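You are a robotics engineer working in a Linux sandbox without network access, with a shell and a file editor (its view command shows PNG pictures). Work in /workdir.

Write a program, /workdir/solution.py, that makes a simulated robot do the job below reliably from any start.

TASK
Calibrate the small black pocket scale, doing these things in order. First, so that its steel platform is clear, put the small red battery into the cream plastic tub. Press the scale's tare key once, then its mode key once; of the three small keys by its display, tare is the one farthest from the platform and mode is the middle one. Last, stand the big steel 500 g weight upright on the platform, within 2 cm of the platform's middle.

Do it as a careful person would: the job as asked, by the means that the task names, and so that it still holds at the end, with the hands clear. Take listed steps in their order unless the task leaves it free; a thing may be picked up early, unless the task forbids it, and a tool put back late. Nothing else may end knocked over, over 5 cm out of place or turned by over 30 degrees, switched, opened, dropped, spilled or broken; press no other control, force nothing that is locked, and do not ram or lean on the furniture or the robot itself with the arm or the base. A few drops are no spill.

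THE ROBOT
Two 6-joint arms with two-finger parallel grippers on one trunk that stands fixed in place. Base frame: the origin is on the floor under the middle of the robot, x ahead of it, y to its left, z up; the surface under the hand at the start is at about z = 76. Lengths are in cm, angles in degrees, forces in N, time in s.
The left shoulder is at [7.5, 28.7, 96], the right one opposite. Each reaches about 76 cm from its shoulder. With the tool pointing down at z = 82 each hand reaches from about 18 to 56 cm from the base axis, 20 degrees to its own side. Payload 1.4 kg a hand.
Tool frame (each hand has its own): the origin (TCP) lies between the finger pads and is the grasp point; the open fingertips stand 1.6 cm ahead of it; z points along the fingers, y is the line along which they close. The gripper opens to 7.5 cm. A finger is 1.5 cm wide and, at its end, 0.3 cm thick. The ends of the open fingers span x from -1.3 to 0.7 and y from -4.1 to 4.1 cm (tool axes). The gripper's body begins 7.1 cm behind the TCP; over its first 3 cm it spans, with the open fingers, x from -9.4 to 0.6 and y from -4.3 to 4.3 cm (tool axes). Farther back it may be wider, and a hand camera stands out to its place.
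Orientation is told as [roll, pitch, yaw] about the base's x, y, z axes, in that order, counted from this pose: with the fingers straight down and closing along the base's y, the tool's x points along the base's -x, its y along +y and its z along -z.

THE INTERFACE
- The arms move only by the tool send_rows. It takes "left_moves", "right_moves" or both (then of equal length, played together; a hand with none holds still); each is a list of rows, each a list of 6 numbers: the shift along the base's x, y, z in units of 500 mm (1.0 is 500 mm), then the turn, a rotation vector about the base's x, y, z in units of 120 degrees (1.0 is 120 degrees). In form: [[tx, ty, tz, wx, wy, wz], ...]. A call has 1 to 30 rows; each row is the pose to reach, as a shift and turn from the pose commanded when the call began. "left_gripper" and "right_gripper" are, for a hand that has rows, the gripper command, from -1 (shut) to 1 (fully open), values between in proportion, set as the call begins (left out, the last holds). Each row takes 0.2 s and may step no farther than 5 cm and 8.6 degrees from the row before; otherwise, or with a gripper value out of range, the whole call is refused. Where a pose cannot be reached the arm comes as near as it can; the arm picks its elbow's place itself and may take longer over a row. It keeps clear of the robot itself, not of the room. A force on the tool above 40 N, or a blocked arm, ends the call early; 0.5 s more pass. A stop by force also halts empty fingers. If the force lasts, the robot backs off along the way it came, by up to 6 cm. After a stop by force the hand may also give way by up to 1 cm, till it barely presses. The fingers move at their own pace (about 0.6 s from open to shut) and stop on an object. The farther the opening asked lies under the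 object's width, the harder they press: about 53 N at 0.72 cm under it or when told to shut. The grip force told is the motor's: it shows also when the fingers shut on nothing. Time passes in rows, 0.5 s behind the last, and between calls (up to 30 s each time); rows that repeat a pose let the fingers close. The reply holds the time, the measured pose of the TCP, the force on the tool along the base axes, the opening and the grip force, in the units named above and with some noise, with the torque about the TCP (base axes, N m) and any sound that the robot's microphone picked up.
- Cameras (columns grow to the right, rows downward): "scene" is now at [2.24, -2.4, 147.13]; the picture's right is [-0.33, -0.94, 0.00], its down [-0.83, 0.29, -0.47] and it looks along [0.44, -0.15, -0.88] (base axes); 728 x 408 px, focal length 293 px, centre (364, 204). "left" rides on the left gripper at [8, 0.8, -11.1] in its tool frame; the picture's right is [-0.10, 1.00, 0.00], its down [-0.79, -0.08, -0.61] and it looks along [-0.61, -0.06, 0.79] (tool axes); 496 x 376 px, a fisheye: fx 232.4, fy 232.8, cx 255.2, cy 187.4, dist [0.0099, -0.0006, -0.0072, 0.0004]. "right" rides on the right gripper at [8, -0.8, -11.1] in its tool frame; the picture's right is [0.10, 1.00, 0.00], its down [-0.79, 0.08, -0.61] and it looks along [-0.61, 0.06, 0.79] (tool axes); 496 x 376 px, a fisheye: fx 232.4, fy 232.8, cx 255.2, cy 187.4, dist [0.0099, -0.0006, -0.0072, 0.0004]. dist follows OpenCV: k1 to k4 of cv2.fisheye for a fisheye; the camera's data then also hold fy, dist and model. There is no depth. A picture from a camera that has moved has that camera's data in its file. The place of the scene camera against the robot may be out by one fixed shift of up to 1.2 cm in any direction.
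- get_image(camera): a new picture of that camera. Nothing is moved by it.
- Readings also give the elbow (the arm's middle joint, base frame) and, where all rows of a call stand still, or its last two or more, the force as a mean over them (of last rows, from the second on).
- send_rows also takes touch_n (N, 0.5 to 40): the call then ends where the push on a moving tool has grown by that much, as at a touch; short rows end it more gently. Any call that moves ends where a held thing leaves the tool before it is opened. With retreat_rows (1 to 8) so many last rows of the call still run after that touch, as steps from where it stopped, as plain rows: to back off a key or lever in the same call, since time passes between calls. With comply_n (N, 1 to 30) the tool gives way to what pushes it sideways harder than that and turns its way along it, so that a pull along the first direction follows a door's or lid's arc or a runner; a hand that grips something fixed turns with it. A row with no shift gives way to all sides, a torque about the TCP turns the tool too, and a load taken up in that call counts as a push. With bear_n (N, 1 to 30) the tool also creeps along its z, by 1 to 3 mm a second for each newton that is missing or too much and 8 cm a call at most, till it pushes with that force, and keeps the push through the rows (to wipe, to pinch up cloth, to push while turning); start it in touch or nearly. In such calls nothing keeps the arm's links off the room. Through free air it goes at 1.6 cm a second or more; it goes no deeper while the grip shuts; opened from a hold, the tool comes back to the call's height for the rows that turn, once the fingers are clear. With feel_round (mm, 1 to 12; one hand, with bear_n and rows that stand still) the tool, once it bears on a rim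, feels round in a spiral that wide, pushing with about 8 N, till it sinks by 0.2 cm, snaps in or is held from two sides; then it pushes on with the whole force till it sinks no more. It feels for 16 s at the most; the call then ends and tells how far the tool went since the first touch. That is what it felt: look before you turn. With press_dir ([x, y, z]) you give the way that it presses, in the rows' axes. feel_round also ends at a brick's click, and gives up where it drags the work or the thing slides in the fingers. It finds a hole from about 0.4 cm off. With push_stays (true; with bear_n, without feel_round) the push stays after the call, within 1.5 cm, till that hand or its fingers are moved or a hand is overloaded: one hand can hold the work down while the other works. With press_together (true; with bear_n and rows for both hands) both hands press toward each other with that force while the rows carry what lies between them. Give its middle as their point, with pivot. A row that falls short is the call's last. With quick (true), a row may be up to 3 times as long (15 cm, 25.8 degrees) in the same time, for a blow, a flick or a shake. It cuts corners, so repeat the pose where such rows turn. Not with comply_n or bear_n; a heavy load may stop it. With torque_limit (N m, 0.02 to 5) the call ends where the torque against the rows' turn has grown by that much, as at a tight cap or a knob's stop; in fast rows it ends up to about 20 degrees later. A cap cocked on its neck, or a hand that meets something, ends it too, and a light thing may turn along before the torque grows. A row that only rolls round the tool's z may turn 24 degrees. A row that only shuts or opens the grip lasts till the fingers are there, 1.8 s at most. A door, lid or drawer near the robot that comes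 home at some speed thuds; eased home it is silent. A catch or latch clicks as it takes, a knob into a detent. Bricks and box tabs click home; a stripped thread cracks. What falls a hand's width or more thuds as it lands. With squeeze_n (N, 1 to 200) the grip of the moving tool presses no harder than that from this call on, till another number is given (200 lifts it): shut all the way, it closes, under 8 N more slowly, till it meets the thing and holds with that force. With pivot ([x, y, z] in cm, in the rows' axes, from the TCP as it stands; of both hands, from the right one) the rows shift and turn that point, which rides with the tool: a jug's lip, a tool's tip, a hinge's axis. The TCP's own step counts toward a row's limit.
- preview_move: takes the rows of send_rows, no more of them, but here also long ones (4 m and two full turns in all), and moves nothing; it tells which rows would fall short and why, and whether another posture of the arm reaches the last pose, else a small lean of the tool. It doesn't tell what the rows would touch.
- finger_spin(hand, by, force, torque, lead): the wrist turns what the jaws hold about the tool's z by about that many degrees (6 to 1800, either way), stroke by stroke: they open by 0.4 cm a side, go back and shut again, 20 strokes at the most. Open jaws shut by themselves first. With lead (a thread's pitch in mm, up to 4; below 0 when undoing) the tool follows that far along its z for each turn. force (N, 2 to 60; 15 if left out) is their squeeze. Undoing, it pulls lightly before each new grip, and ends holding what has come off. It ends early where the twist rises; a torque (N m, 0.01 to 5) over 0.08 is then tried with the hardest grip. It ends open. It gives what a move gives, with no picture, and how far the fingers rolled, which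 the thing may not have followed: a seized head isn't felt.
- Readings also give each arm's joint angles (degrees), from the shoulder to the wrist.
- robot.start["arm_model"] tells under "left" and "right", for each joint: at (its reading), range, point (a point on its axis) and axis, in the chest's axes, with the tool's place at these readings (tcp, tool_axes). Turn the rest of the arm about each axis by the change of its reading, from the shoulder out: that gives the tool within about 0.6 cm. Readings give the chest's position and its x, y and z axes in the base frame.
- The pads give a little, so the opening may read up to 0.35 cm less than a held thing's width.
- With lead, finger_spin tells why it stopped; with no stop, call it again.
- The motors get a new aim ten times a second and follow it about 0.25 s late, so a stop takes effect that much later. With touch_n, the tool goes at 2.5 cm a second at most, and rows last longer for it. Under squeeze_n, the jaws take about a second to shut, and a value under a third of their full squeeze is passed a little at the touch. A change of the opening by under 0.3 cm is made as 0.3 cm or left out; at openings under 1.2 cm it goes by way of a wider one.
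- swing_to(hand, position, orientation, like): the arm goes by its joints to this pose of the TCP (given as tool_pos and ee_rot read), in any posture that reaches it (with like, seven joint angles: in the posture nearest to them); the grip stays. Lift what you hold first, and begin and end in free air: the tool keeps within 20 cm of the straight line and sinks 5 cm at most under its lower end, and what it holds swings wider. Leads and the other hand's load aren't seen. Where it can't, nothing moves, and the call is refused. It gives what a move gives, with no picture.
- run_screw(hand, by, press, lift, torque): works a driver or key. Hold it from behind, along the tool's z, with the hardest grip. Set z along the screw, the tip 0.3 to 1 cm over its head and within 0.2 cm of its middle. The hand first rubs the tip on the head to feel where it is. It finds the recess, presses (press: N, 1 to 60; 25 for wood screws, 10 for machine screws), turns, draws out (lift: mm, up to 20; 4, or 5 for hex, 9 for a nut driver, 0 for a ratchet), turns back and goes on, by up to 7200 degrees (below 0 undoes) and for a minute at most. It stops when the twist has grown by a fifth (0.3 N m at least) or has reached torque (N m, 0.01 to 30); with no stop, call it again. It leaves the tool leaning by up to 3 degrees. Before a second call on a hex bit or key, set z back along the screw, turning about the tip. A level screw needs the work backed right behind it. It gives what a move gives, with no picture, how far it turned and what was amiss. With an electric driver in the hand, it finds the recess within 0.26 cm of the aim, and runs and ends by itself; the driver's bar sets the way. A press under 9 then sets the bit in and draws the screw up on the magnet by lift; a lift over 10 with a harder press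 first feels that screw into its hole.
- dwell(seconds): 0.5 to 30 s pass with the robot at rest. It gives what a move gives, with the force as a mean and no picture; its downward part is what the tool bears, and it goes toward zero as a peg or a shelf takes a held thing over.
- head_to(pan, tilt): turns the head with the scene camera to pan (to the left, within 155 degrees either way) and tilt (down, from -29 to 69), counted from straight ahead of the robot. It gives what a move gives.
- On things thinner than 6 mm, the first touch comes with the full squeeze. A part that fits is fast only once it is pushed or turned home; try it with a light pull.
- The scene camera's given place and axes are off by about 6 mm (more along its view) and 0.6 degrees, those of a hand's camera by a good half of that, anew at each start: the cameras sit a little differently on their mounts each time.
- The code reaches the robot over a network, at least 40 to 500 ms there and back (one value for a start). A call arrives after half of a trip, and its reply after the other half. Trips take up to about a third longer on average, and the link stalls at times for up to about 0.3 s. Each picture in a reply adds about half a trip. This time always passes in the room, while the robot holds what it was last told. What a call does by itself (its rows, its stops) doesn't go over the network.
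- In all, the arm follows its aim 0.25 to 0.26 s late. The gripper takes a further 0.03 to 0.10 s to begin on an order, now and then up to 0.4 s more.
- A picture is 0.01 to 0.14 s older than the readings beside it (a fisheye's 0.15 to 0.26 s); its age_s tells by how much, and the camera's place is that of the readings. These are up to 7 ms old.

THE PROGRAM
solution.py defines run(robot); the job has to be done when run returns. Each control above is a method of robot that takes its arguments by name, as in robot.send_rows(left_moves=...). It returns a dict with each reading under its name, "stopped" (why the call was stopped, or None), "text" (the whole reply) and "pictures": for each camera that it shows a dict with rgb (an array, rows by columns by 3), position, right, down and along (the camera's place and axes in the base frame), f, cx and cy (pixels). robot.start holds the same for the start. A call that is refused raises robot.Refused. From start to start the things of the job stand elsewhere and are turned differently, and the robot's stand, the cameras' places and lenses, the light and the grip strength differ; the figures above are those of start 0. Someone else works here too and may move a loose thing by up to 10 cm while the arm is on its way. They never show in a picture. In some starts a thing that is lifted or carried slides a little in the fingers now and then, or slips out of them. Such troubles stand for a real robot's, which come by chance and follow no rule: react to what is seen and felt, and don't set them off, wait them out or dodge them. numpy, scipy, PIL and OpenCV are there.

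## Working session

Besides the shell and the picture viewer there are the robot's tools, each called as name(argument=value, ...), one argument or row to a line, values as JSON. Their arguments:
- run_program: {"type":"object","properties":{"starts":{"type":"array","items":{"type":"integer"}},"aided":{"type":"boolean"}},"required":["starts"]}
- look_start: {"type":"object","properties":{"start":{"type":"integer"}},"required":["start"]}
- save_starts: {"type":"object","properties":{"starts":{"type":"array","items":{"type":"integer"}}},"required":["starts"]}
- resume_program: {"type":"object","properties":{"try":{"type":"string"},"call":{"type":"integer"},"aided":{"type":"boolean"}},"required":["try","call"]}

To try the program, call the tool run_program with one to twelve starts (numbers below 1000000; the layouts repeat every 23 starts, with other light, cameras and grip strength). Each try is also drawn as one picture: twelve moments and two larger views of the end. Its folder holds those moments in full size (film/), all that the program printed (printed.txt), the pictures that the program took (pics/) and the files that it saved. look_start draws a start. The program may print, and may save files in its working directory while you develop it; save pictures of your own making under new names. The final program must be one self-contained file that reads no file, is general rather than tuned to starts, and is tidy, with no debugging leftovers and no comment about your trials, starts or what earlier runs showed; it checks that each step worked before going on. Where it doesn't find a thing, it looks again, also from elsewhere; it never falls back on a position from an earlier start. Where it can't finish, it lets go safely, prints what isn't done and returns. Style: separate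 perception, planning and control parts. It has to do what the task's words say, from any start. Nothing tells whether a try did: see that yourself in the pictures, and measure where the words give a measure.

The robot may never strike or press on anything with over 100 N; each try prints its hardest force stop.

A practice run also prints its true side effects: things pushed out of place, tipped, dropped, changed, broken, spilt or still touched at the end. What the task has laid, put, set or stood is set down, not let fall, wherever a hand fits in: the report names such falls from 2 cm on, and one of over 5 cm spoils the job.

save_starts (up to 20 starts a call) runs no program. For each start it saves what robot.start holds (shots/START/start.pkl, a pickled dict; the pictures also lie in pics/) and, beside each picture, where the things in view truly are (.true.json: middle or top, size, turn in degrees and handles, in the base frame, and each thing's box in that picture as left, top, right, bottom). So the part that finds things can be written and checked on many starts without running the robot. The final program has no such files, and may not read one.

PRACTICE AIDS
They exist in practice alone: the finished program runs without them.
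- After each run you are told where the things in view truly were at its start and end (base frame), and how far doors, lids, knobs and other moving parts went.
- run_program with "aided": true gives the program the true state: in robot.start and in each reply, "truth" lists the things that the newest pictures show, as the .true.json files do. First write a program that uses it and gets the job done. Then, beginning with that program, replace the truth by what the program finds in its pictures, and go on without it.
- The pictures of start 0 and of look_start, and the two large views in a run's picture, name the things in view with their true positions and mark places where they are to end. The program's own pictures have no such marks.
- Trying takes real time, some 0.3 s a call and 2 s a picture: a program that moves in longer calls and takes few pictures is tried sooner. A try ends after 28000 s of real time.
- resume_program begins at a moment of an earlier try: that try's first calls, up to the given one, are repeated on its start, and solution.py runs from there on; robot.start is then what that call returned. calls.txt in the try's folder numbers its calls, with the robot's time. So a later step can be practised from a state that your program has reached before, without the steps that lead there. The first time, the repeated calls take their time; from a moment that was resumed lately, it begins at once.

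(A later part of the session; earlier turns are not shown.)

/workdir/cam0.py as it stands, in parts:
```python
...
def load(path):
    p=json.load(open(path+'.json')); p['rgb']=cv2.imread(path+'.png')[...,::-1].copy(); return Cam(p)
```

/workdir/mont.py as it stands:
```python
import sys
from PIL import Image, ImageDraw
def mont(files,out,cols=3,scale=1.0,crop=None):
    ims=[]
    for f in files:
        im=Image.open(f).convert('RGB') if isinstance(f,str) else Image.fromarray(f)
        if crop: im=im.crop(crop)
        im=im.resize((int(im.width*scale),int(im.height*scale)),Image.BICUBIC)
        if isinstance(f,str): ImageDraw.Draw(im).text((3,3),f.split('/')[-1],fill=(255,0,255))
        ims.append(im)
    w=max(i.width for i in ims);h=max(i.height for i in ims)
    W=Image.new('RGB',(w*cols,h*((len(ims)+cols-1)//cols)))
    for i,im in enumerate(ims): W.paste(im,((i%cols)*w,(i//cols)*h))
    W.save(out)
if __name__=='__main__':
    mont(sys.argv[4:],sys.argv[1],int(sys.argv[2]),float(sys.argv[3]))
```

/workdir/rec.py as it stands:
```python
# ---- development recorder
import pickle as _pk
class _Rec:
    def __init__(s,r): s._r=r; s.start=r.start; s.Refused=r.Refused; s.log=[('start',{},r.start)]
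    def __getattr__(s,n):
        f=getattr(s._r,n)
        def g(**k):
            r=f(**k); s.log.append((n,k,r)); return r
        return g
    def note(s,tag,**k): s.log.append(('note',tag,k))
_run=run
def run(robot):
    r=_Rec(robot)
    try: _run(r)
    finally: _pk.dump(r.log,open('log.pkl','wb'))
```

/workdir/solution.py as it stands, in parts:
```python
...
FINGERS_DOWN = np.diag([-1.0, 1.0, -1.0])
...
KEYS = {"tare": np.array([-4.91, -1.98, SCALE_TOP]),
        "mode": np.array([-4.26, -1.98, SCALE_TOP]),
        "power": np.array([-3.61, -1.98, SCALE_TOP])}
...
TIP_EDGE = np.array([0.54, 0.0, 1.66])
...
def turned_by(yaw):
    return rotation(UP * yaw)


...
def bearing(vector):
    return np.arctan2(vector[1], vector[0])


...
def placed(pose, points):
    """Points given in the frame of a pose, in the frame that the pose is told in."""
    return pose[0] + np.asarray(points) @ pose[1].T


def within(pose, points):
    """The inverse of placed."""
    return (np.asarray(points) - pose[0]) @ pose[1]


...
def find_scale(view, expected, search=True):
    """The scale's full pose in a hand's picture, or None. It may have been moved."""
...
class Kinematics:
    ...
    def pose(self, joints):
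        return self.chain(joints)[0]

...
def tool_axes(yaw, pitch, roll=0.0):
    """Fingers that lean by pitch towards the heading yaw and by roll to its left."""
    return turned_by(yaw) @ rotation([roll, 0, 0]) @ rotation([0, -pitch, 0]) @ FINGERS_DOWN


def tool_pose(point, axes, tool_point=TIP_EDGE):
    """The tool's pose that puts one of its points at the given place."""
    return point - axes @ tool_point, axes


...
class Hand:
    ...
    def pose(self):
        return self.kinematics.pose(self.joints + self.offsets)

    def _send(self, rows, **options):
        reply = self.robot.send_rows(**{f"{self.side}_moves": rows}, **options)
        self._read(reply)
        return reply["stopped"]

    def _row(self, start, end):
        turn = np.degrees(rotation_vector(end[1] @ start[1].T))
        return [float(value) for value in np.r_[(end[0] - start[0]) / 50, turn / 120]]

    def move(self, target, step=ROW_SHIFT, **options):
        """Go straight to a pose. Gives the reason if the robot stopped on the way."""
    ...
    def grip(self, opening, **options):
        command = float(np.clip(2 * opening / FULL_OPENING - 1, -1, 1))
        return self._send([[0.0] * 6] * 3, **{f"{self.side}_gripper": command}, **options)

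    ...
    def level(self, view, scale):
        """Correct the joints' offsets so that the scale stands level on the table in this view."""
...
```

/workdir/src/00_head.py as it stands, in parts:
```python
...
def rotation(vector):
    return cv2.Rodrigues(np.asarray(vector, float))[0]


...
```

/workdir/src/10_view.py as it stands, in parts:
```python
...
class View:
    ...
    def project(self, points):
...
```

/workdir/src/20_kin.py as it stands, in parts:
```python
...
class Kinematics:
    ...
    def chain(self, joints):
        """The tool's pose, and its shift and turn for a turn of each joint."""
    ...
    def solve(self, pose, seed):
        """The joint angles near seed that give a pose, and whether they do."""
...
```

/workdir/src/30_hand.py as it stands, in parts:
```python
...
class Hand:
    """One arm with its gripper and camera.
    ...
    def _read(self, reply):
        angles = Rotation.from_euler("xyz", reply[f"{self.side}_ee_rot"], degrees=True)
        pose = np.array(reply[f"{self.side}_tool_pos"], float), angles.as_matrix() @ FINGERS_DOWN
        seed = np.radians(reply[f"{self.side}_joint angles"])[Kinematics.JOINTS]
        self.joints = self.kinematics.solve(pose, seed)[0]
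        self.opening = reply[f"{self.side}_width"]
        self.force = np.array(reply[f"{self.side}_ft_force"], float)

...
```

run_program(
  starts=[1,2],
  aided=true,
)

```text
start 1: the program ran to its end; ended at 42 s after 40 calls; force stops 0; side effects: none; picture: runs/007_start1/film.png
truly, at the start (base frame, cm): battery middle [47.7, 2.0, 78.6], turned -158.0 degrees; spent battery tub middle [38.2, 10.9, 79.0], turned -72.0 degrees; calibration weight middle [44.0, -13.4, 79.3], turned -164.0 degrees; pocket scale platform top [44.9, 0.0, 78.1], turned -90.0 degrees; pocket scale middle [43.5, 0.0, 77.1], turned -90.0 degrees; weighing dish middle [55.5, 27.5, 77.1], turned -90.0 degrees; tester slider middle [54.4, -33.7, 77.7], slid to 0.0 (shut 0.0, open 2.0); battery tester middle [56.6, -37.0, 77.0], turned -90.0 degrees; small weighing dish middle [65.0, 27.5, 76.8], turned -90.0 degrees
truly, at the end (base frame, cm): battery middle [47.7, 2.0, 78.6], turned -158.0 degrees; spent battery tub middle [38.2, 10.9, 79.0], turned -72.0 degrees; tare key middle [38.6, -2.0, 78.0], slid to -0.0 (shut 0.0, open 0.1); mode key middle [39.3, -2.0, 78.0], slid to -0.0 (shut 0.0, open 0.1); calibration weight middle [44.0, -13.4, 79.3], turned -164.0 degrees; pocket scale platform top [44.9, 0.0, 78.1], turned -90.0 degrees; power key middle [39.9, -2.0, 78.0], slid to -0.0 (shut 0.0, open 0.1); pocket scale middle [43.5, 0.0, 77.1], turned -90.0 degrees; woven mat middle [68.0, -2.0, 76.1], its own corners [[51.5, 21.0, 76.1], [51.5, -25.0, 76.1], [84.5, -25.0, 76.1], [84.5, 21.0, 76.1]], 100% lying open; weighing dish middle [55.5, 27.5, 77.1], turned -90.0 degrees; tester slider middle [54.4, -33.7, 77.7], slid to 0.0 (shut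 0.0, open 2.0); battery tester middle [56.6, -37.0, 77.0], turned -90.0 degrees; small weighing dish middle [65.0, 27.5, 76.8], turned -90.0 degrees; right work table drawer middle [59.2, -33.3, 66.2], slid to 0.0 (shut 0.0, open 66.1); scale cover middle [78.5, 11.6, 76.6], turned -6.0 degrees; left work table drawer middle [59.2, 33.3, 66.2], slid to 0.0 (shut 0.0, open 66.1)
truly, parts that move: tester slider slides from 0 (shut) to 20 (open) mm: 0 at the start, 0 to 0 on the way, 0 at the end; right work table drawer slides from 0 (shut) to 661 (open) mm: 0 at the start, 0 to 0 on the way, 0 at the end; tare key slides from 0 (shut) to 1 (open) mm: -0 at the start, -0 to 0.1 on the way, -0 at the end; mode key slides from 0 (shut) to 1 (open) mm: -0 at the start, -0 to -0 on the way, -0 at the end; power key slides from 0 (shut) to 1 (open) mm: -0 at the start, -0 to -0 on the way, -0 at the end; left work table drawer slides from 0 (shut) to 661 (open) mm: 0 at the start, 0 to 0 on the way, 0 at the end
 9.02] dq [ 15.37   9.82  16.49 -48.46  20.74] err [ 0.25 -0.11  0.35  0.15 -0.33] [-0.5 -2.7  2.2] [-0.0, -0.0, -0.0]
4 [-0.12 -0.04  3.96] dq [-1.45  4.4   4.82 -8.39 -0.73] err [-0.12 -0.    0.14  0.   -0.1 ] [0.4 0.6 2.6] [-0.0, -0.0, -0.0]
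2 [ 0.07 -0.22  2.02] dq [-0.07  2.26  1.57 -3.95  0.02] err [-0.27 -0.18  0.26 -0.09 -0.07] [-1.1  0.5  1.9] [-0.0, -0.0, -0.0]
1 [-0.03 -0.22  0.77] dq [ 0.25  1.23  0.8  -2.24 -0.01] err [ 0.14  0.43 -0.11  0.17 -0.05] [ 0.  -1.4  2.6] [-0.0, -0.0, -0.0]
0.5 [-0.04 -0.02  0.25] dq [ 0.08  0.36  0.21 -0.92 -0.17] err [ 0.04  0.19  0.13 -0.01 -0.15] [ 1.  -0.3  1.3] [-0.0, -0.0]
0.25 [-0.08  0.01  0.18] dq [ 0.14  0.01  0.08 -0.19  0.41] err [-0.03  0.04  0.2  -0.4  -0.06] [1.6 1.9 3.6] [-0.0]
d [-0.06  0.02  0.12] dq [ 0.14  0.01  0.08 -0.19  0.41] err [-0.01  0.14  0.31 -0.63 -0.03] [ 0.2 -0.8  2.2] [-0.0]
d [-0.01  0.06 -0.06] dq [ 0.14  0.01  0.08 -0.19  0.41] err [-0.06  0.35  0.35 -0.89 -0.05] [0.  0.2 1.7] [-0.0]
d [-0.02  0.05 -0.15] dq [ 0.14  0.01  0.08 -0.19  0.41] err [-0.03  0.47  0.41 -1.16 -0.05] [-1.4 -1.9  3.1] [0.01]
d [-0.03  0.05 -0.15] dq [ 0.14  0.01  0.08 -0.19  0.41] err [-0.05  0.49  0.4  -1.17 -0.04] [ 0.1 -1.4  3.5] [0.01]
d [-0.02  0.05 -0.15] dq [ 0.14  0.01  0.08 -0.19  0.41] err [ 0.02  0.52  0.4  -1.19  0.02] [-1.8 -1.8  5.4] [0.01]
d [-0.02  0.04 -0.15] dq [ 0.14  0.01  0.08 -0.19  0.41] err [ 0.01  0.5   0.45 -1.24  0.04] [-0.3 -1.   6. ] [0.01]
d [-0.02  0.05 -0.15] dq [ 0.14  0.01  0.08 -0.19  0.41] err [ 0.05  0.53  0.42 -1.23  0.09] [-2.7 -2.6  6.2] [0.01]
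up [-0.62 -0.55 -0.  ] dq [ 0.14  0.01  0.08 -0.19  0.41] err [ 0.03 -0.03  0.14  1.58  0.1 ] [ 1.5 -0.4 -3.4] [-0.0]
1.5 [0.4  0.48 3.07] dq [-0.88 -0.86 -2.18  0.92 -0.45] err [-0.15 -1.69 -0.85  0.82 -0.04] [ 2.8  2.9 -2.9] [-0.0, -0.0, -0.0]
0.8 [0.42 0.27 2.02] dq [ 0.21  2.66  1.31 -2.35  0.54] err [-0.01 -1.59 -0.12  0.19 -0.08] [-1.9 -2.6  1. ] [-0.0, -0.0, -0.0]
0.35 [-0.04 -0.03  0.28] dq [ 0.01  2.13  0.44 -0.96 -0.31] err [ 0.01  0.07  0.15 -0.19 -0.07] [-3.9 -4.1  1.5] [-0.0, -0.0, -0.0]
stopped in row 7 (right hand): the force on the tool changed by as much as was asked; the commanded pose now lies on the row's line, as far along as the tool got -0.24551090606161097
t [-0.11 -0.07 -0.03] dq [ 0.01  2.13  0.44 -0.96 -0.31] err [ 0.09  0.46  0.15 -0.34 -0.03] [0.7 1.1 0. ] [-0.0, -0.0]
up [-0.42 -0.36  1.61] dq [ 0.01  2.13  0.44 -0.96 -0.31] err [ 0.07 -1.32 -1.79  4.82 -0.05] [-1.3 -2.6 -2.4] [-0.0, -0.0, -0.0]

start 2: the program ran to its end; ended at 31 s after 40 calls; force stops 0; side effects: none; picture: runs/007_start2/film.png
truly, at the start (base frame, cm): battery middle [47.0, 1.7, 78.6], turned 131.0 degrees; spent battery tub middle [46.9, 19.2, 79.0], turned 87.0 degrees; calibration weight middle [44.2, -9.1, 79.3], turned 40.0 degrees; pocket scale platform top [49.9, 0.0, 78.1], turned -90.0 degrees; pocket scale middle [48.5, 0.0, 77.1], turned -90.0 degrees; weighing dish middle [60.5, 27.5, 77.1], turned -90.0 degrees; tester slider middle [59.4, -33.7, 77.7], slid to 0.0 (shut 0.0, open 2.0)
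truly, at the end (base frame, cm): battery middle [47.3, 2.0, 78.6], turned 131.0 degrees; spent battery tub middle [46.9, 19.2, 79.0], turned 87.0 degrees; tare key middle [43.6, -2.0, 78.0], slid to -0.0 (shut 0.0, open 0.1); mode key middle [44.3, -2.0, 78.0], slid to -0.0 (shut 0.0, open 0.1); calibration weight middle [44.2, -9.1, 79.3], turned 40.0 degrees; pocket scale platform top [49.9, 0.0, 78.1], turned -90.0 degrees; power key middle [44.9, -2.0, 78.0], slid to -0.0 (shut 0.0, open 0.1); pocket scale middle [48.5, 0.0, 77.1], turned -90.0 degrees; woven mat middle [73.0, -2.0, 76.1], its own corners [[56.5, 21.0, 76.1], [56.5, -25.0, 76.1], [89.5, -25.0, 76.1], [89.5, 21.0, 76.1]], 100% lying open; weighing dish middle [60.5, 27.5, 77.1], turned -90.0 degrees; tester slider middle [59.4, -33.7, 77.7], slid to 0.0 (shut 0.0, open 2.0); battery tester middle [61.6, -37.0, 77.0], turned -90.0 degrees; right work table drawer middle [64.2, -33.3, 66.2], slid to 0.0 (shut 0.0, open 66.1); small weighing dish middle [70.0, 27.5, 76.8], turned -90.0 degrees; scale cover middle [83.5, 11.6, 76.6], turned -6.0 degrees; left work table drawer middle [64.2, 33.3, 66.2], slid to 0.0 (shut 0.0, open 66.1)
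truly, parts that move: tester slider slides from 0 (shut) to 20 (open) mm: 0 at the start, 0 to 0 on the way, 0 at the end; right work table drawer slides from 0 (shut) to 661 (open) mm: 0 at the start, 0 to 0 on the way, 0 at the end; tare key slides from 0 (shut) to 1 (open) mm: -0 at the start, -0 to 0.2 on the way, -0 at the end; mode key slides from 0 (shut) to 1 (open) mm: -0 at the start, -0 to -0 on the way, -0 at the end; power key slides from 0 (shut) to 1 (open) mm: -0 at the start, -0 to -0 on the way, -0 at the end; left work table drawer slides from 0 (shut) to 661 (open) mm: 0 at the start, 0 to 0 on the way, 0 at the end
07  0.2  -0.01 -0.16 -0.39] [-5.2 -3.8 -1.6] [-0.0, -0.0, -0.0]
4 [ 0.07 -0.29  3.78] dq [  1.32   0.8    8.8  -12.79   0.53] err [-0.2   0.16  0.47 -0.2  -0.03] [3.1 2.4 1.5] [-0.0, -0.0, -0.0]
2 [-0.12 -0.04  1.91] dq [ 0.27  1.62  2.02 -4.23 -0.15] err [-0.    0.17 -0.06  0.36 -0.15] [0.8 0.3 1. ] [-0.0, -0.0, -0.0]
1 [-0.07 -0.03  0.84] dq [-0.01  0.82  1.22 -2.68  0.11] err [ 0.04  0.2   0.21 -0.17  0.11] [3.3 3.2 0.5] [-0.0, -0.0, -0.0]
0.5 [-0.15 -0.11  0.36] dq [-0.07  0.49  0.08 -0.63 -0.11] err [-0.06  0.03  0.17 -0.03  0.08] [-0.5 -0.2  0.9] [-0.0, -0.0]
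0.25 [0.11 0.21 0.39] dq [-0.09  0.28 -0.13 -0.45 -0.18] err [-0.03 -0.15 -0.03 -0.45 -0.11] [ 0.6 -0.6  0.1] [-0.0, -0.0]
d [0.1  0.2  0.21] dq [-0.09  0.28 -0.13 -0.45 -0.18] err [-0.06  0.08 -0.03 -0.51 -0.13] [-4.3 -1.3  2.3] [-0.0, -0.0]
d [0.16 0.23 0.06] dq [-0.09  0.28 -0.13 -0.45 -0.18] err [-0.07  0.32  0.09 -0.97 -0.13] [-2.2 -1.5  1.3] [-0.0]
d [0.24 0.29 0.07] dq [-0.09  0.28 -0.13 -0.45 -0.18] err [-0.07  0.37 -0.03 -1.1  -0.13] [-1.2 -1.1  1.1] [-0.0, -0.0]
d [0.39 0.38 0.07] dq [-0.09  0.28 -0.13 -0.45 -0.18] err [-0.03  0.43  0.01 -1.52 -0.12] [-0.8 -0.4  1.1] [-0.0, -0.0, -0.0]
d [ 0.37  0.38 -0.  ] dq [-0.09  0.28 -0.13 -0.45 -0.18] err [-0.06  0.55  0.02 -1.62 -0.11] [-1.  -0.1  2.2] [0.01, -0.0, -0.0]
d [ 0.36  0.38 -0.  ] dq [-0.09  0.28 -0.13 -0.45 -0.18] err [-0.07  0.56  0.05 -1.66 -0.12] [-1.7  0.2  3.2] [0.01, -0.0, -0.0]
d [ 0.37  0.38 -0.01] dq [-0.09  0.28 -0.13 -0.45 -0.18] err [-0.03  0.58  0.07 -1.71 -0.11] [-0.4 -0.2  3.3] [0.02, -0.0, -0.0]
up [-0.31 -0.19  0.27] dq [-0.09  0.28 -0.13 -0.45 -0.18] err [-0.05 -0.09 -0.69  1.83 -0.14] [ 0.6 -0.8 -3.3] [-0.0]
1.5 [0.07 0.27 1.74] dq [-0.57 -0.7  -1.66  0.98  0.12] err [ 0.08  0.   -0.56  0.27  0.01] [-1.1 -0.7 -1.3] [-0.0, -0.0, -0.0]
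0.8 [0.09 0.05 0.66] dq [-0.22  0.8   1.02 -1.56 -0.12] err [ 0.07  0.48 -0.07 -0.33  0.  ] [-4.6 -5.8  1. ] [-0.0, -0.0, -0.0]
0.35 [0.1  0.01 0.22] dq [ 0.07  0.14  0.61 -0.78  0.13] err [ 0.2   0.19  0.09 -0.47  0.04] [-0.3 -0.2  2. ] [-0.0, -0.0, -0.0]
stopped in row 4 (right hand): the force on the tool changed by as much as was asked; the commanded pose now lies on the row's line, as far along as the tool got -0.2018138150953206
t [-0.   -0.09 -0.  ] dq [ 0.07  0.14  0.61 -0.78  0.13] err [ 0.2   0.35  0.26 -0.55  0.08] [-0.9 -1.6 -0.8] [-0.0, -0.0]
up [-0.48 -0.5   1.43] dq [ 0.07  0.14  0.61 -0.78  0.13] err [ 0.23 -1.44 -1.18  4.25  0.09] [ 0.7 -0.7 -2.3] [-0.0, -0.0, -0.0]
```

```bash
cd /workdir; cat > dev.py <<'E'
import glob,pickle,time,sys
exec(''.join(open(f).read() for f in sorted(glob.glob('/workdir/src/*.py'))))
from mont import mont
np.set_printoptions(precision=2,suppress=True,linewidth=200)
class Fake:
    def __init__(s,st): s.start=st
    def get_image(s,camera): return s.img
def loadlog(run): return pickle.load(open(glob.glob(f'/workdir/runs/{run}')[0]+'/log.pkl','rb'))
E
cat > t11.py <<'E'
from dev import *
for run in ['007_start1','007_start2']:
    log=loadlog(run); fk=Fake(log[0][2]); H=Hand(fk,'right'); cmd=H.pose; D=[]; qc=H.joints
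    for n,k,r in log[1:]:
        if n!='send_rows' or 'right_moves' not in k: continue
        if r['stopped']: break
        row=np.array(k['right_moves'][-1]); cmd=(cmd[0]+row[:3]*50,rotation(np.radians(row[3:]*120))@cmd[1])
        H._read(r); qc=H.kinematics.solve(cmd,H.joints)[0]; J=H.kinematics.chain(H.joints)[1]
        tau=-(J[:3].T@np.array(r['right_ft_force'])/100+J[3:].T@np.array(r['right_moment']))
        D.append(np.r_[np.degrees(qc-H.joints),tau]); print(np.degrees(qc-H.joints),tau,r['right_ft_force'],r['right_moment'])
    D=np.array(D)
    for j in range(6):
        p=np.polyfit(D[:,j],D[:,6+j],1); print(j,'K Nm/rad',p[0]*57.3,'off',p[1],'res',np.std(np.polyval(p,D[:,j])-D[:,6+j]))
E
python3 t11.py
```

```text
[-0.06  1.04  0.19 -0.67  0.49  0.12] [ 0.7   0.6  -0.18 -0.53 -0.3   0.17] [-0.5, -2.7, 2.2] [-0.06, 0.11, 0.02]
[-0.15  0.71 -0.   -0.31  0.17 -0.18] [ 0.38  0.26 -0.28 -0.37 -0.14  0.13] [-0.6, -1.9, 1.0] [0.02, 0.03, 0.06]
[-0.18  0.67  0.33 -0.43 -0.07  0.1 ] [-0.1   1.04  0.88  0.22 -0.1   0.05] [0.4, 0.6, 2.6] [-0.12, 0.01, 0.02]
[-0.12  0.81  0.25 -0.45  0.11 -0.16] [-0.44  0.59  0.23 -0.12  0.11  0.01] [-1.1, 0.5, 1.9] [-0.09, 0.07, -0.02]
[ 0.07  0.43  0.43 -0.44  0.04  0.22] [ 0.44  0.84  0.26 -0.14 -0.25  0.09] [0.0, -1.4, 2.6] [-0.04, 0.03, 0.01]
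[ 0.1   0.53  0.44 -0.53 -0.07  0.16] [ 0.35  0.54  0.47  0.13 -0.19  0.06] [1.0, -0.3, 1.3] [-0.06, 0.03, 0.02]
[ 0.17  0.59  0.27 -0.13  0.3   0.32] [-0.19  1.76  1.8   0.7   0.   -0.05] [1.6, 1.9, 3.6] [-0.04, 0.08, 0.02]
[ 0.16  0.71  0.3  -0.27  0.3   0.31] [ 0.28  0.75  0.35 -0.04 -0.16  0.08] [0.2, -0.8, 2.2] [-0.04, 0.05, 0.03]
[ 0.18  0.65  0.31 -0.22  0.3   0.33] [-0.06  0.66  0.45  0.08 -0.01  0.  ] [0.0, 0.2, 1.7] [-0.02, 0.04, 0.0]
[ 0.14  0.78  0.18 -0.15  0.22  0.31] [ 0.21  0.79 -0.17 -0.45 -0.14  0.12] [-1.4, -1.9, 3.1] [-0.03, 0.07, 0.02]
[ 0.16  0.98  0.26 -0.43  0.23  0.33] [ 0.48  1.21  0.51 -0.07 -0.23  0.06] [0.1, -1.4, 3.5] [0.01, 0.07, 0.0]
[ 0.12  1.14  0.38 -0.73  0.21  0.29] [ 0.08  1.65  0.31 -0.4  -0.12  0.1 ] [-1.8, -1.8, 5.4] [-0.03, 0.11, 0.0]
[ 0.11  1.37  0.36 -0.86  0.14  0.31] [ 0.24  2.22  1.15  0.07 -0.18  0.03] [-0.3, -1.0, 6.0] [0.03, 0.09, 0.0]
[ 0.06  1.51  0.53 -1.26  0.05  0.24] [ 0.09  1.85  0.13 -0.57 -0.12  0.09] [-2.7, -2.6, 6.2] [0.05, 0.08, 0.0]
[ 0.11 -1.22 -0.58  0.63  0.12  0.32] [ 0.53 -1.16 -0.5   0.09 -0.12 -0.01] [1.5, -0.4, -3.4] [0.04, -0.04, 0.0]
[-0.29 -0.99 -0.07 -0.14 -0.36 -0.28] [-0.17 -0.72  0.59  0.71  0.17 -0.14] [2.8, 2.9, -2.9] [-0.01, 0.06, -0.02]
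[ 0.15  0.48  0.43 -0.37  0.15 -0.19] [ 0.38 -0.02 -0.87 -0.65 -0.15  0.06] [-1.9, -2.6, 1.0] [0.04, 0.0, -0.04]
[ 0.21  0.48  0.3  -0.28 -0.17  0.13] [ 0.26 -0.19 -1.65 -1.15 -0.19  0.19] [-3.9, -4.1, 1.5] [0.03, -0.12, 0.02]
0 K Nm/rad 35.92060635977558 off 0.15971829664592094 res 0.2720838320661086
1 K Nm/rad 61.47847610746618 off 0.0683980547189218 res 0.4580749591155753
2 K Nm/rad 32.76552007885546 off 0.05494020920474801 res 0.7284275700753777
3 K Nm/rad 21.083057774294623 off 0.005302818998545204 res 0.426586179521838
4 K Nm/rad -12.865931274362312 off -0.09118637459389561 res 0.1082208096599563
5 K Nm/rad 4.066703537882282 off 0.046210318064709356 res 0.0744748322154972
[ 0.22  0.74 -0.58 -0.33  0.61 -0.03] [-0.05 -1.17 -2.39 -1.59  0.07  0.15] [-5.2, -3.8, -1.6] [0.03, 0.0, 0.0]
[ 0.04  0.48 -0.39 -0.27  0.26 -0.01] [ 0.38 -0.54 -1.64 -1.21 -0.15  0.22] [-3.5, -3.8, -0.4] [-0.01, -0.03, 0.05]
[ 0.27  0.43  0.48 -0.46  0.31  0.14] [ 0.01  1.04  1.69  0.93  0.02 -0.1 ] [3.1, 2.4, 1.5] [-0.01, 0.1, 0.01]
[ 0.23  0.48  0.67 -0.69  0.07  0.02] [ 0.12  0.5   0.52  0.2  -0.1   0.02] [0.8, 0.3, 1.0] [-0.06, 0.02, 0.0]
[ 0.02  0.46  0.46 -0.48  0.14 -0.2 ] [-0.13  0.88  1.79  1.09  0.06 -0.21] [3.3, 3.2, 0.5] [0.01, 0.02, -0.07]
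[-0.13  0.56  0.38 -0.48 -0.28 -0.28] [-0.05  0.29  0.04 -0.08 -0.   -0.  ] [-0.5, -0.2, 0.9] [-0.02, 0.03, -0.02]
[-0.23  0.68 -0.37 -0.24 -0.16 -0.19] [ 0.34 -0.01 -0.02 -0.05 -0.1   0.09] [0.6, -0.6, 0.1] [-0.03, 0.06, 0.06]
[-0.09  0.59 -0.33 -0.29 -0.11 -0.11] [-0.71  0.35 -0.88 -0.82  0.17  0.02] [-4.3, -1.3, 2.3] [-0.05, 0.05, -0.07]
[-0.09  0.53 -0.3  -0.15 -0.14 -0.15] [-0.07  0.11 -0.65 -0.57 -0.05  0.08] [-2.2, -1.5, 1.3] [-0.07, 0.03, -0.02]
[-0.13  0.76 -0.27 -0.2  -0.21 -0.09] [ 0.1   0.21 -0.31 -0.32 -0.09  0.02] [-1.2, -1.1, 1.1] [-0.04, 0.02, -0.05]
[-0.13  0.77  0.01 -0.18 -0.19 -0.14] [-0.09  0.32 -0.04 -0.15 -0.01  0.03] [-0.8, -0.4, 1.1] [-0.04, 0.03, 0.0]
[-0.13  0.91  0.02 -0.32 -0.19 -0.14] [-0.19  0.86  0.34 -0.02  0.02 -0.07] [-1.0, -0.1, 2.2] [0.01, 0.03, -0.07]
[-0.13  1.06  0.09 -0.55 -0.19 -0.14] [-0.57  1.19  0.44 -0.08  0.09  0.01] [-1.7, 0.2, 3.2] [-0.08, 0.05, -0.01]
[-0.16  1.22  0.17 -0.8  -0.2  -0.18] [-0.04  1.3   0.69  0.05 -0.05  0.03] [-0.4, -0.2, 3.3] [-0.07, 0.11, 0.0]
[-0.11 -0.96 -0.93  0.45 -0.11 -0.05] [ 0.43 -1.44 -0.95 -0.23 -0.03  0.04] [0.6, -0.8, -3.3] [0.06, 0.0, 0.04]
[-0.26 -0.99 -0.32  0.08  0.18 -0.14] [-0.05 -0.72 -0.8  -0.35  0.08 -0.01] [-1.1, -0.7, -1.3] [0.06, -0.01, -0.01]
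[-0.26  0.29  0.53 -0.24  0.02 -0.11] [ 0.83 -0.5  -2.2  -1.48 -0.35  0.23] [-4.6, -5.8, 1.0] [0.06, -0.09, 0.0]
[ 0.04  0.53  0.42 -0.12  0.32  0.29] [-0.05  0.83  0.44  0.06 -0.02  0.04] [-0.3, -0.2, 2.0] [-0.01, 0.02, 0.04]
0 K Nm/rad -14.57502116868766 off -0.0038600027640251673 res 0.33581881586723594
1 K Nm/rad 52.24154897179248 off -0.23799641439602817 res 0.5830000389393414
2 K Nm/rad 82.17213909382428 off -0.19677978931836032 res 0.9301194679410236
3 K Nm/rad -37.66942559779287 off -0.4495186130673742 res 0.6587110003674624
4 K Nm/rad 1.8354918138079543 off -0.02372941105844287 res 0.11120085043936889
5 K Nm/rad 3.983566749313229 off 0.03950614540054281 res 0.0997244706370591
```

```bash
cd /workdir; cat > exp1.py <<'E'
def run(robot):
    np.set_printoptions(precision=2,suppress=True,linewidth=200)
    T={t['name']:t for t in robot.start['truth']}; sc=T['pocket scale']
    scale=(np.array(sc['centre'][:2]+[76.]),turned_by(np.radians(sc['yaw']+90)))
    L,R=Hand(robot,'left'),Hand(robot,'right')
    L.move((np.array([26.,32,101]),FINGERS_DOWN))
    axes=tool_axes(bearing(scale[1][:,0]),np.radians(30))
    R.move(tool_pose(placed(scale,KEYS['tare']+[0,0,9]),axes))
    def look(tag):
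        nonlocal scale
        v=R.look(); p=find_scale(v,scale)
        if p is None: print('none'); return
        scale=R.level(v,p); tip=within(scale,placed(R.pose,TIP_EDGE))
        tr={t['name'][0]:t['now'] for t in robot.log[-1][2]['truth'] if 'key' in t['name']}
        t=robot.log[-2][2]['text']
        print(tag,tip-KEYS[key],R.force,tr,[l for l in t.split('\n') if 'sound' in l or 'click' in l or 'hear' in l])
    key='tare'
    look('v')
    axes=tool_axes(bearing(scale[1][:,0]),np.radians(30))
    R.grip(0)
    for h in (4,2,1.2,.6):
        R.move(tool_pose(placed(scale,KEYS[key]+[0.12,0.1,h]),axes),step=.5); look(h)
    K=np.array([80,80,80,30,15,15.])*100
    qc=R.joints+R.lead; J=R.kinematics.chain(R.joints)[1]; dq=(J[:3].T@[0,0,-1.])/K
    print(np.degrees(dq),J[:3]@dq)
    for i in range(14):
        f=1. if i<8 else 2.
        R._send([R._row(R.kinematics.pose(qc),R.kinematics.pose(qc+f*dq))]); qc=qc+f*dq; look(i)
    R._send([R._row(R.kinematics.pose(qc),R.kinematics.pose(qc-f*dq)) for f in (8,16,24,30)]); look('up')
E
cat src/*.py exp1.py rec.py > solution.py
```

```text
(no output)
```

run_program(
  starts=[1,2],
  aided=true,
)

```text
start 1: the program ran to its end; ended at 40 s after 42 calls; force stops 0; side effects: none; picture: runs/008_start1/film.png
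truly, at the start (base frame, cm): battery middle [47.7, 2.0, 78.6], turned -158.0 degrees; spent battery tub middle [38.2, 10.9, 79.0], turned -72.0 degrees; calibration weight middle [44.0, -13.4, 79.3], turned -164.0 degrees; pocket scale platform top [44.9, 0.0, 78.1], turned -90.0 degrees; pocket scale middle [43.5, 0.0, 77.1], turned -90.0 degrees; weighing dish middle [55.5, 27.5, 77.1], turned -90.0 degrees; tester slider middle [54.4, -33.7, 77.7], slid to 0.0 (shut 0.0, open 2.0); battery tester middle [56.6, -37.0, 77.0], turned -90.0 degrees; small weighing dish middle [65.0, 27.5, 76.8], turned -90.0 degrees
truly, at the end (base frame, cm): battery middle [47.7, 2.0, 78.6], turned -158.0 degrees; spent battery tub middle [38.2, 10.9, 79.0], turned -72.0 degrees; tare key middle [38.7, -2.0, 78.0], slid to -0.0 (shut 0.0, open 0.1); mode key middle [39.3, -2.0, 78.0], slid to -0.0 (shut 0.0, open 0.1); calibration weight middle [44.0, -13.4, 79.3], turned -164.0 degrees; power key middle [40.0, -2.0, 78.0], slid to -0.0 (shut 0.0, open 0.1); pocket scale middle [43.5, 0.0, 77.1], turned -90.0 degrees; woven mat middle [68.0, -2.0, 76.1], its own corners [[51.5, 21.0, 76.1], [51.5, -25.0, 76.1], [84.5, -25.0, 76.1], [84.5, 21.0, 76.1]], 100% lying open; weighing dish middle [55.5, 27.5, 77.1], turned -90.0 degrees; tester slider middle [54.4, -33.7, 77.7], slid to 0.0 (shut 0.0, open 2.0); small weighing dish middle [65.0, 27.5, 76.8], turned -90.0 degrees; battery tester middle [56.6, -37.0, 77.0], turned -90.0 degrees; right work table drawer middle [59.2, -33.3, 66.2], slid to 0.0 (shut 0.0, open 66.1); scale cover middle [78.5, 11.6, 76.6], turned -6.0 degrees; left work table drawer middle [59.2, 33.3, 66.2], slid to 0.0 (shut 0.0, open 66.1); teaspoon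 middle [60.0, 47.0, 76.7], turned -82.0 degrees
truly, parts that move: tester slider slides from 0 (shut) to 20 (open) mm: 0 at the start, 0 to 0 on the way, 0 at the end; right work table drawer slides from 0 (shut) to 661 (open) mm: 0 at the start, 0 to 0 on the way, 0 at the end; tare key slides from 0 (shut) to 1 (open) mm: -0 at the start, -0 to -0 on the way, -0 at the end; mode key slides from 0 (shut) to 1 (open) mm: -0 at the start, -0 to -0 on the way, -0 at the end; power key slides from 0 (shut) to 1 (open) mm: -0 at the start, -0 to -0 on the way, -0 at the end; left work table drawer slides from 0 (shut) to 661 (open) mm: 0 at the start, 0 to 0 on the way, 0 at the end
v [-0.44  0.65  9.02] [-1.3 -2.4  1. ] {'t': -0.0, 'm': -0.0, 'p': -0.0} []
4 [0.11 0.1  3.95] [-0.2  0.   2.3] {'t': -0.0, 'm': -0.0, 'p': -0.0} []
2 [ 0.12 -0.12  1.99] [-1.5  1.5  1.9] {'t': -0.0, 'm': -0.0, 'p': -0.0} []
1.2 [ 0.17 -0.03  0.99] [ 0.5 -0.4  1.7] {'t': -0.0, 'm': -0.0, 'p': -0.0} []
0.6 [0.1  0.09 0.36] [ 1.1 -0.1  2. ] {'t': -0.0, 'm': -0.0} []
[ 0.    0.29  0.19  0.1  -0.1  -0.  ] [-0.2  -0.15 -0.3 ]
0 [-0.15 -0.04  0.08] [0.7 0.5 1.6] {'t': -0.0} []
1 [-0.37 -0.18 -0.14] [-3.6 -4.2  2.5] {'t': -0.0} []
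2 [-0.37 -0.17 -0.15] [-2.6 -4.1  1.5] {'t': -0.0} []
3 [-0.37 -0.17 -0.16] [-2.1 -2.   4.8] {'t': -0.0} []
4 [-0.39 -0.18 -0.14] [0.7 0.2 5. ] {'t': -0.0} []
5 [-0.36 -0.17 -0.17] [1.1 0.8 7.2] {'t': -0.0} []
6 [-0.36 -0.17 -0.17] [-1.  -1.3  7. ] {'t': -0.0} []
7 [-0.37 -0.17 -0.16] [-2.4 -1.7  9.5] {'t': -0.0} []
8 [-0.37 -0.16 -0.16] [-3.7 -4.1 10.8] {'t': -0.0} []
9 [-0.38 -0.16 -0.16] [-3.2 -4.  12.4] {'t': -0.0} []
10 [-0.36 -0.16 -0.17] [-1.5 -2.  14.2] {'t': -0.0} []
11 [-0.38 -0.16 -0.17] [ 0.  -0.3 18. ] {'t': -0.0} []
12 [-0.35 -0.16 -0.18] [-3.1 -1.8 19.6] {'t': -0.0} []
13 [-0.35 -0.16 -0.18] [-1.6 -0.3 21.3] {'t': -0.0} []
up [1.04 1.23 2.02] [-1.2 -0.8 -3.2] {'t': -0.0, 'm': -0.0, 'p': -0.0} []

start 2: the program ran to its end; ended at 31 s after 42 calls; force stops 0; side effects: none; picture: runs/008_start2/film.png
truly, at the start (base frame, cm): battery middle [47.0, 1.7, 78.6], turned 131.0 degrees; spent battery tub middle [46.9, 19.2, 79.0], turned 87.0 degrees; calibration weight middle [44.2, -9.1, 79.3], turned 40.0 degrees; pocket scale platform top [49.9, 0.0, 78.1], turned -90.0 degrees; pocket scale middle [48.5, 0.0, 77.1], turned -90.0 degrees; weighing dish middle [60.5, 27.5, 77.1], turned -90.0 degrees; tester slider middle [59.4, -33.7, 77.7], slid to 0.0 (shut 0.0, open 2.0)
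truly, at the end (base frame, cm): battery middle [47.3, 2.0, 78.6], turned 131.0 degrees; spent battery tub middle [46.9, 19.2, 79.0], turned 87.0 degrees; tare key middle [43.7, -2.0, 78.0], slid to -0.0 (shut 0.0, open 0.1); mode key middle [44.3, -2.0, 78.0], slid to -0.0 (shut 0.0, open 0.1); calibration weight middle [44.2, -9.1, 79.3], turned 40.0 degrees; pocket scale platform top [49.9, 0.0, 78.1], turned -90.0 degrees; power key middle [45.0, -2.0, 78.0], slid to -0.0 (shut 0.0, open 0.1); pocket scale middle [48.5, 0.0, 77.1], turned -90.0 degrees; woven mat middle [73.0, -2.0, 76.1], its own corners [[56.5, 21.0, 76.1], [56.5, -25.0, 76.1], [89.5, -25.0, 76.1], [89.5, 21.0, 76.1]], 100% lying open; weighing dish middle [60.5, 27.5, 77.1], turned -90.0 degrees; tester slider middle [59.4, -33.7, 77.7], slid to 0.0 (shut 0.0, open 2.0); small weighing dish middle [70.0, 27.5, 76.8], turned -90.0 degrees; battery tester middle [61.6, -37.0, 77.0], turned -90.0 degrees; scale cover middle [83.5, 11.6, 76.6], turned -6.0 degrees; right work table drawer middle [64.2, -33.3, 66.2], slid to 0.0 (shut 0.0, open 66.1); left work table drawer middle [64.2, 33.3, 66.2], slid to 0.0 (shut 0.0, open 66.1)
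truly, parts that move: tester slider slides from 0 (shut) to 20 (open) mm: 0 at the start, 0 to 0 on the way, 0 at the end; right work table drawer slides from 0 (shut) to 661 (open) mm: 0 at the start, 0 to 0 on the way, 0 at the end; tare key slides from 0 (shut) to 1 (open) mm: -0 at the start, -0 to -0 on the way, -0 at the end; mode key slides from 0 (shut) to 1 (open) mm: -0 at the start, -0 to -0 on the way, -0 at the end; power key slides from 0 (shut) to 1 (open) mm: -0 at the start, -0 to -0 on the way, -0 at the end; left work table drawer slides from 0 (shut) to 661 (open) mm: 0 at the start, 0 to 0 on the way, 0 at the end
v [ 0.35 -1.07  7.87] [-4.8 -4.9 -1.6] {'t': -0.0, 'm': -0.0, 'p': -0.0} []
4 [ 0.19 -0.24  3.92] [ 0.7 -0.2  1.3] {'t': -0.0, 'm': -0.0, 'p': -0.0} []
2 [-0.02  0.02  1.92] [-2.4 -3.8  2.4] {'t': -0.0, 'm': -0.0, 'p': -0.0} []
1.2 [0.02 0.07 0.85] [3.5 3.3 0.3] {'t': -0.0, 'm': -0.0, 'p': -0.0} []
0.6 [0.05 0.17 0.39] [-0.6  0.3  1.2] {'t': -0.0, 'm': -0.0} []
[ 0.    0.32  0.21  0.15 -0.1  -0.01] [-0.22 -0.16 -0.39]
0 [0.05 0.17 0.32] [0.  0.6 1.7] {'t': -0.0, 'm': -0.0} []
1 [-0.18  0.06 -0.  ] [0.6 1.2 1.4] {'t': -0.0} []
2 [-0.26 -0.01 -0.09] [-3.6 -3.2  2.8] {'t': -0.0} []
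3 [-0.27 -0.   -0.09] [1.1 0.9 3.5] {'t': -0.0} []
4 [-0.25 -0.   -0.1 ] [-2.7 -2.8  4.9] {'t': -0.0} []
5 [-0.24 -0.   -0.12] [-2.2 -1.2  4.3] {'t': -0.0} []
6 [-0.26 -0.   -0.12] [-4.2 -3.8  6. ] {'t': -0.0} []
7 [-0.25 -0.   -0.13] [-0.9 -0.1  7.8] {'t': -0.0} []
8 [-0.26 -0.   -0.12] [ 0.1 -0.2  9.5] {'t': -0.0} []
9 [-0.27 -0.   -0.12] [-0.4 -0.4 11.9] {'t': -0.0} []
10 [-0.25 -0.   -0.13] [-3.4 -3.6 13.8] {'t': -0.0} []
11 [-0.25 -0.   -0.13] [ 0.2  0.2 16.1] {'t': -0.0} []
12 [-0.25 -0.01 -0.13] [-0.9  0.  18.2] {'t': -0.0} []
13 [-0.23 -0.02 -0.15] [-0.6  0.2 20.8] {'t': -0.0} []
up [1.51 1.34 2.81] [-0.2 -0.4 -2.2] {'t': -0.0, 'm': -0.0, 'p': -0.0} []
```

```bash
cd /workdir; cat >> dev.py <<'E'
def replay(run,sides=('left','right')):
    """yields (index, hand, view, reply) for hand pictures"""
    log=loadlog(run); fk=Fake(log[0][2]); H={h:Hand(fk,h) for h in ('left','right')}
    for i,(n,k,r) in enumerate(log):
        if n=='note': continue
        if 'time' in r:
            for h in H: H[h]._read(r)
        if n=='get_image' and k['camera'] in sides:
            fk.img=r; h=H[k['camera']]; yield i,h,h.look(),r
def zoom(v,centre,half,k,marks=()):
    o=np.asarray(centre)-half; M=np.array([[k,0,-o[0]*k],[0,k,-o[1]*k]],float)
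    im=cv2.warpAffine(v.rgb,M,(2*half*k,2*half*k),flags=cv2.INTER_CUBIC)
    for pts,col in marks:
        for a in np.reshape(pts,(-1,2)): cv2.circle(im,tuple(np.round((a-o)*k).astype(int)),2,col,-1)
    return im
def truescale(log):
    T={t['name']:t for t in log[0][2]['truth']}; sc=T['pocket scale']
    return (np.array(sc['centre'][:2]+[76.]),turned_by(np.radians(sc['yaw']+90)))
E
cat > t12.py <<'E'
from dev import *
ims=[]
for run,idx in [('007_start1',(3,10,16)),('007_start2',(3,12,17)),('008_start2',(2,8,18))]:
    scale=truescale(loadlog(run))
    for n,(i,h,v,r) in enumerate(replay(run)):
        scale=h.level(v,find_scale(v,scale))
        if n in idx:
            ks=[placed(scale,k+[a*.28,b*.64,0]) for k in KEYS.values() for a in(-1,1) for b in(-1,1)]
            ims.append(zoom(v,v.project(placed(scale,KEYS['mode'])),26,11,[(v.project(ks),(0,255,0)),(v.project(placed(h.pose,TIP_EDGE)),(255,0,0))]))
mont(ims,'v/a.png',3,1)
E
python3 t12.py
```

```text
(no output)
```

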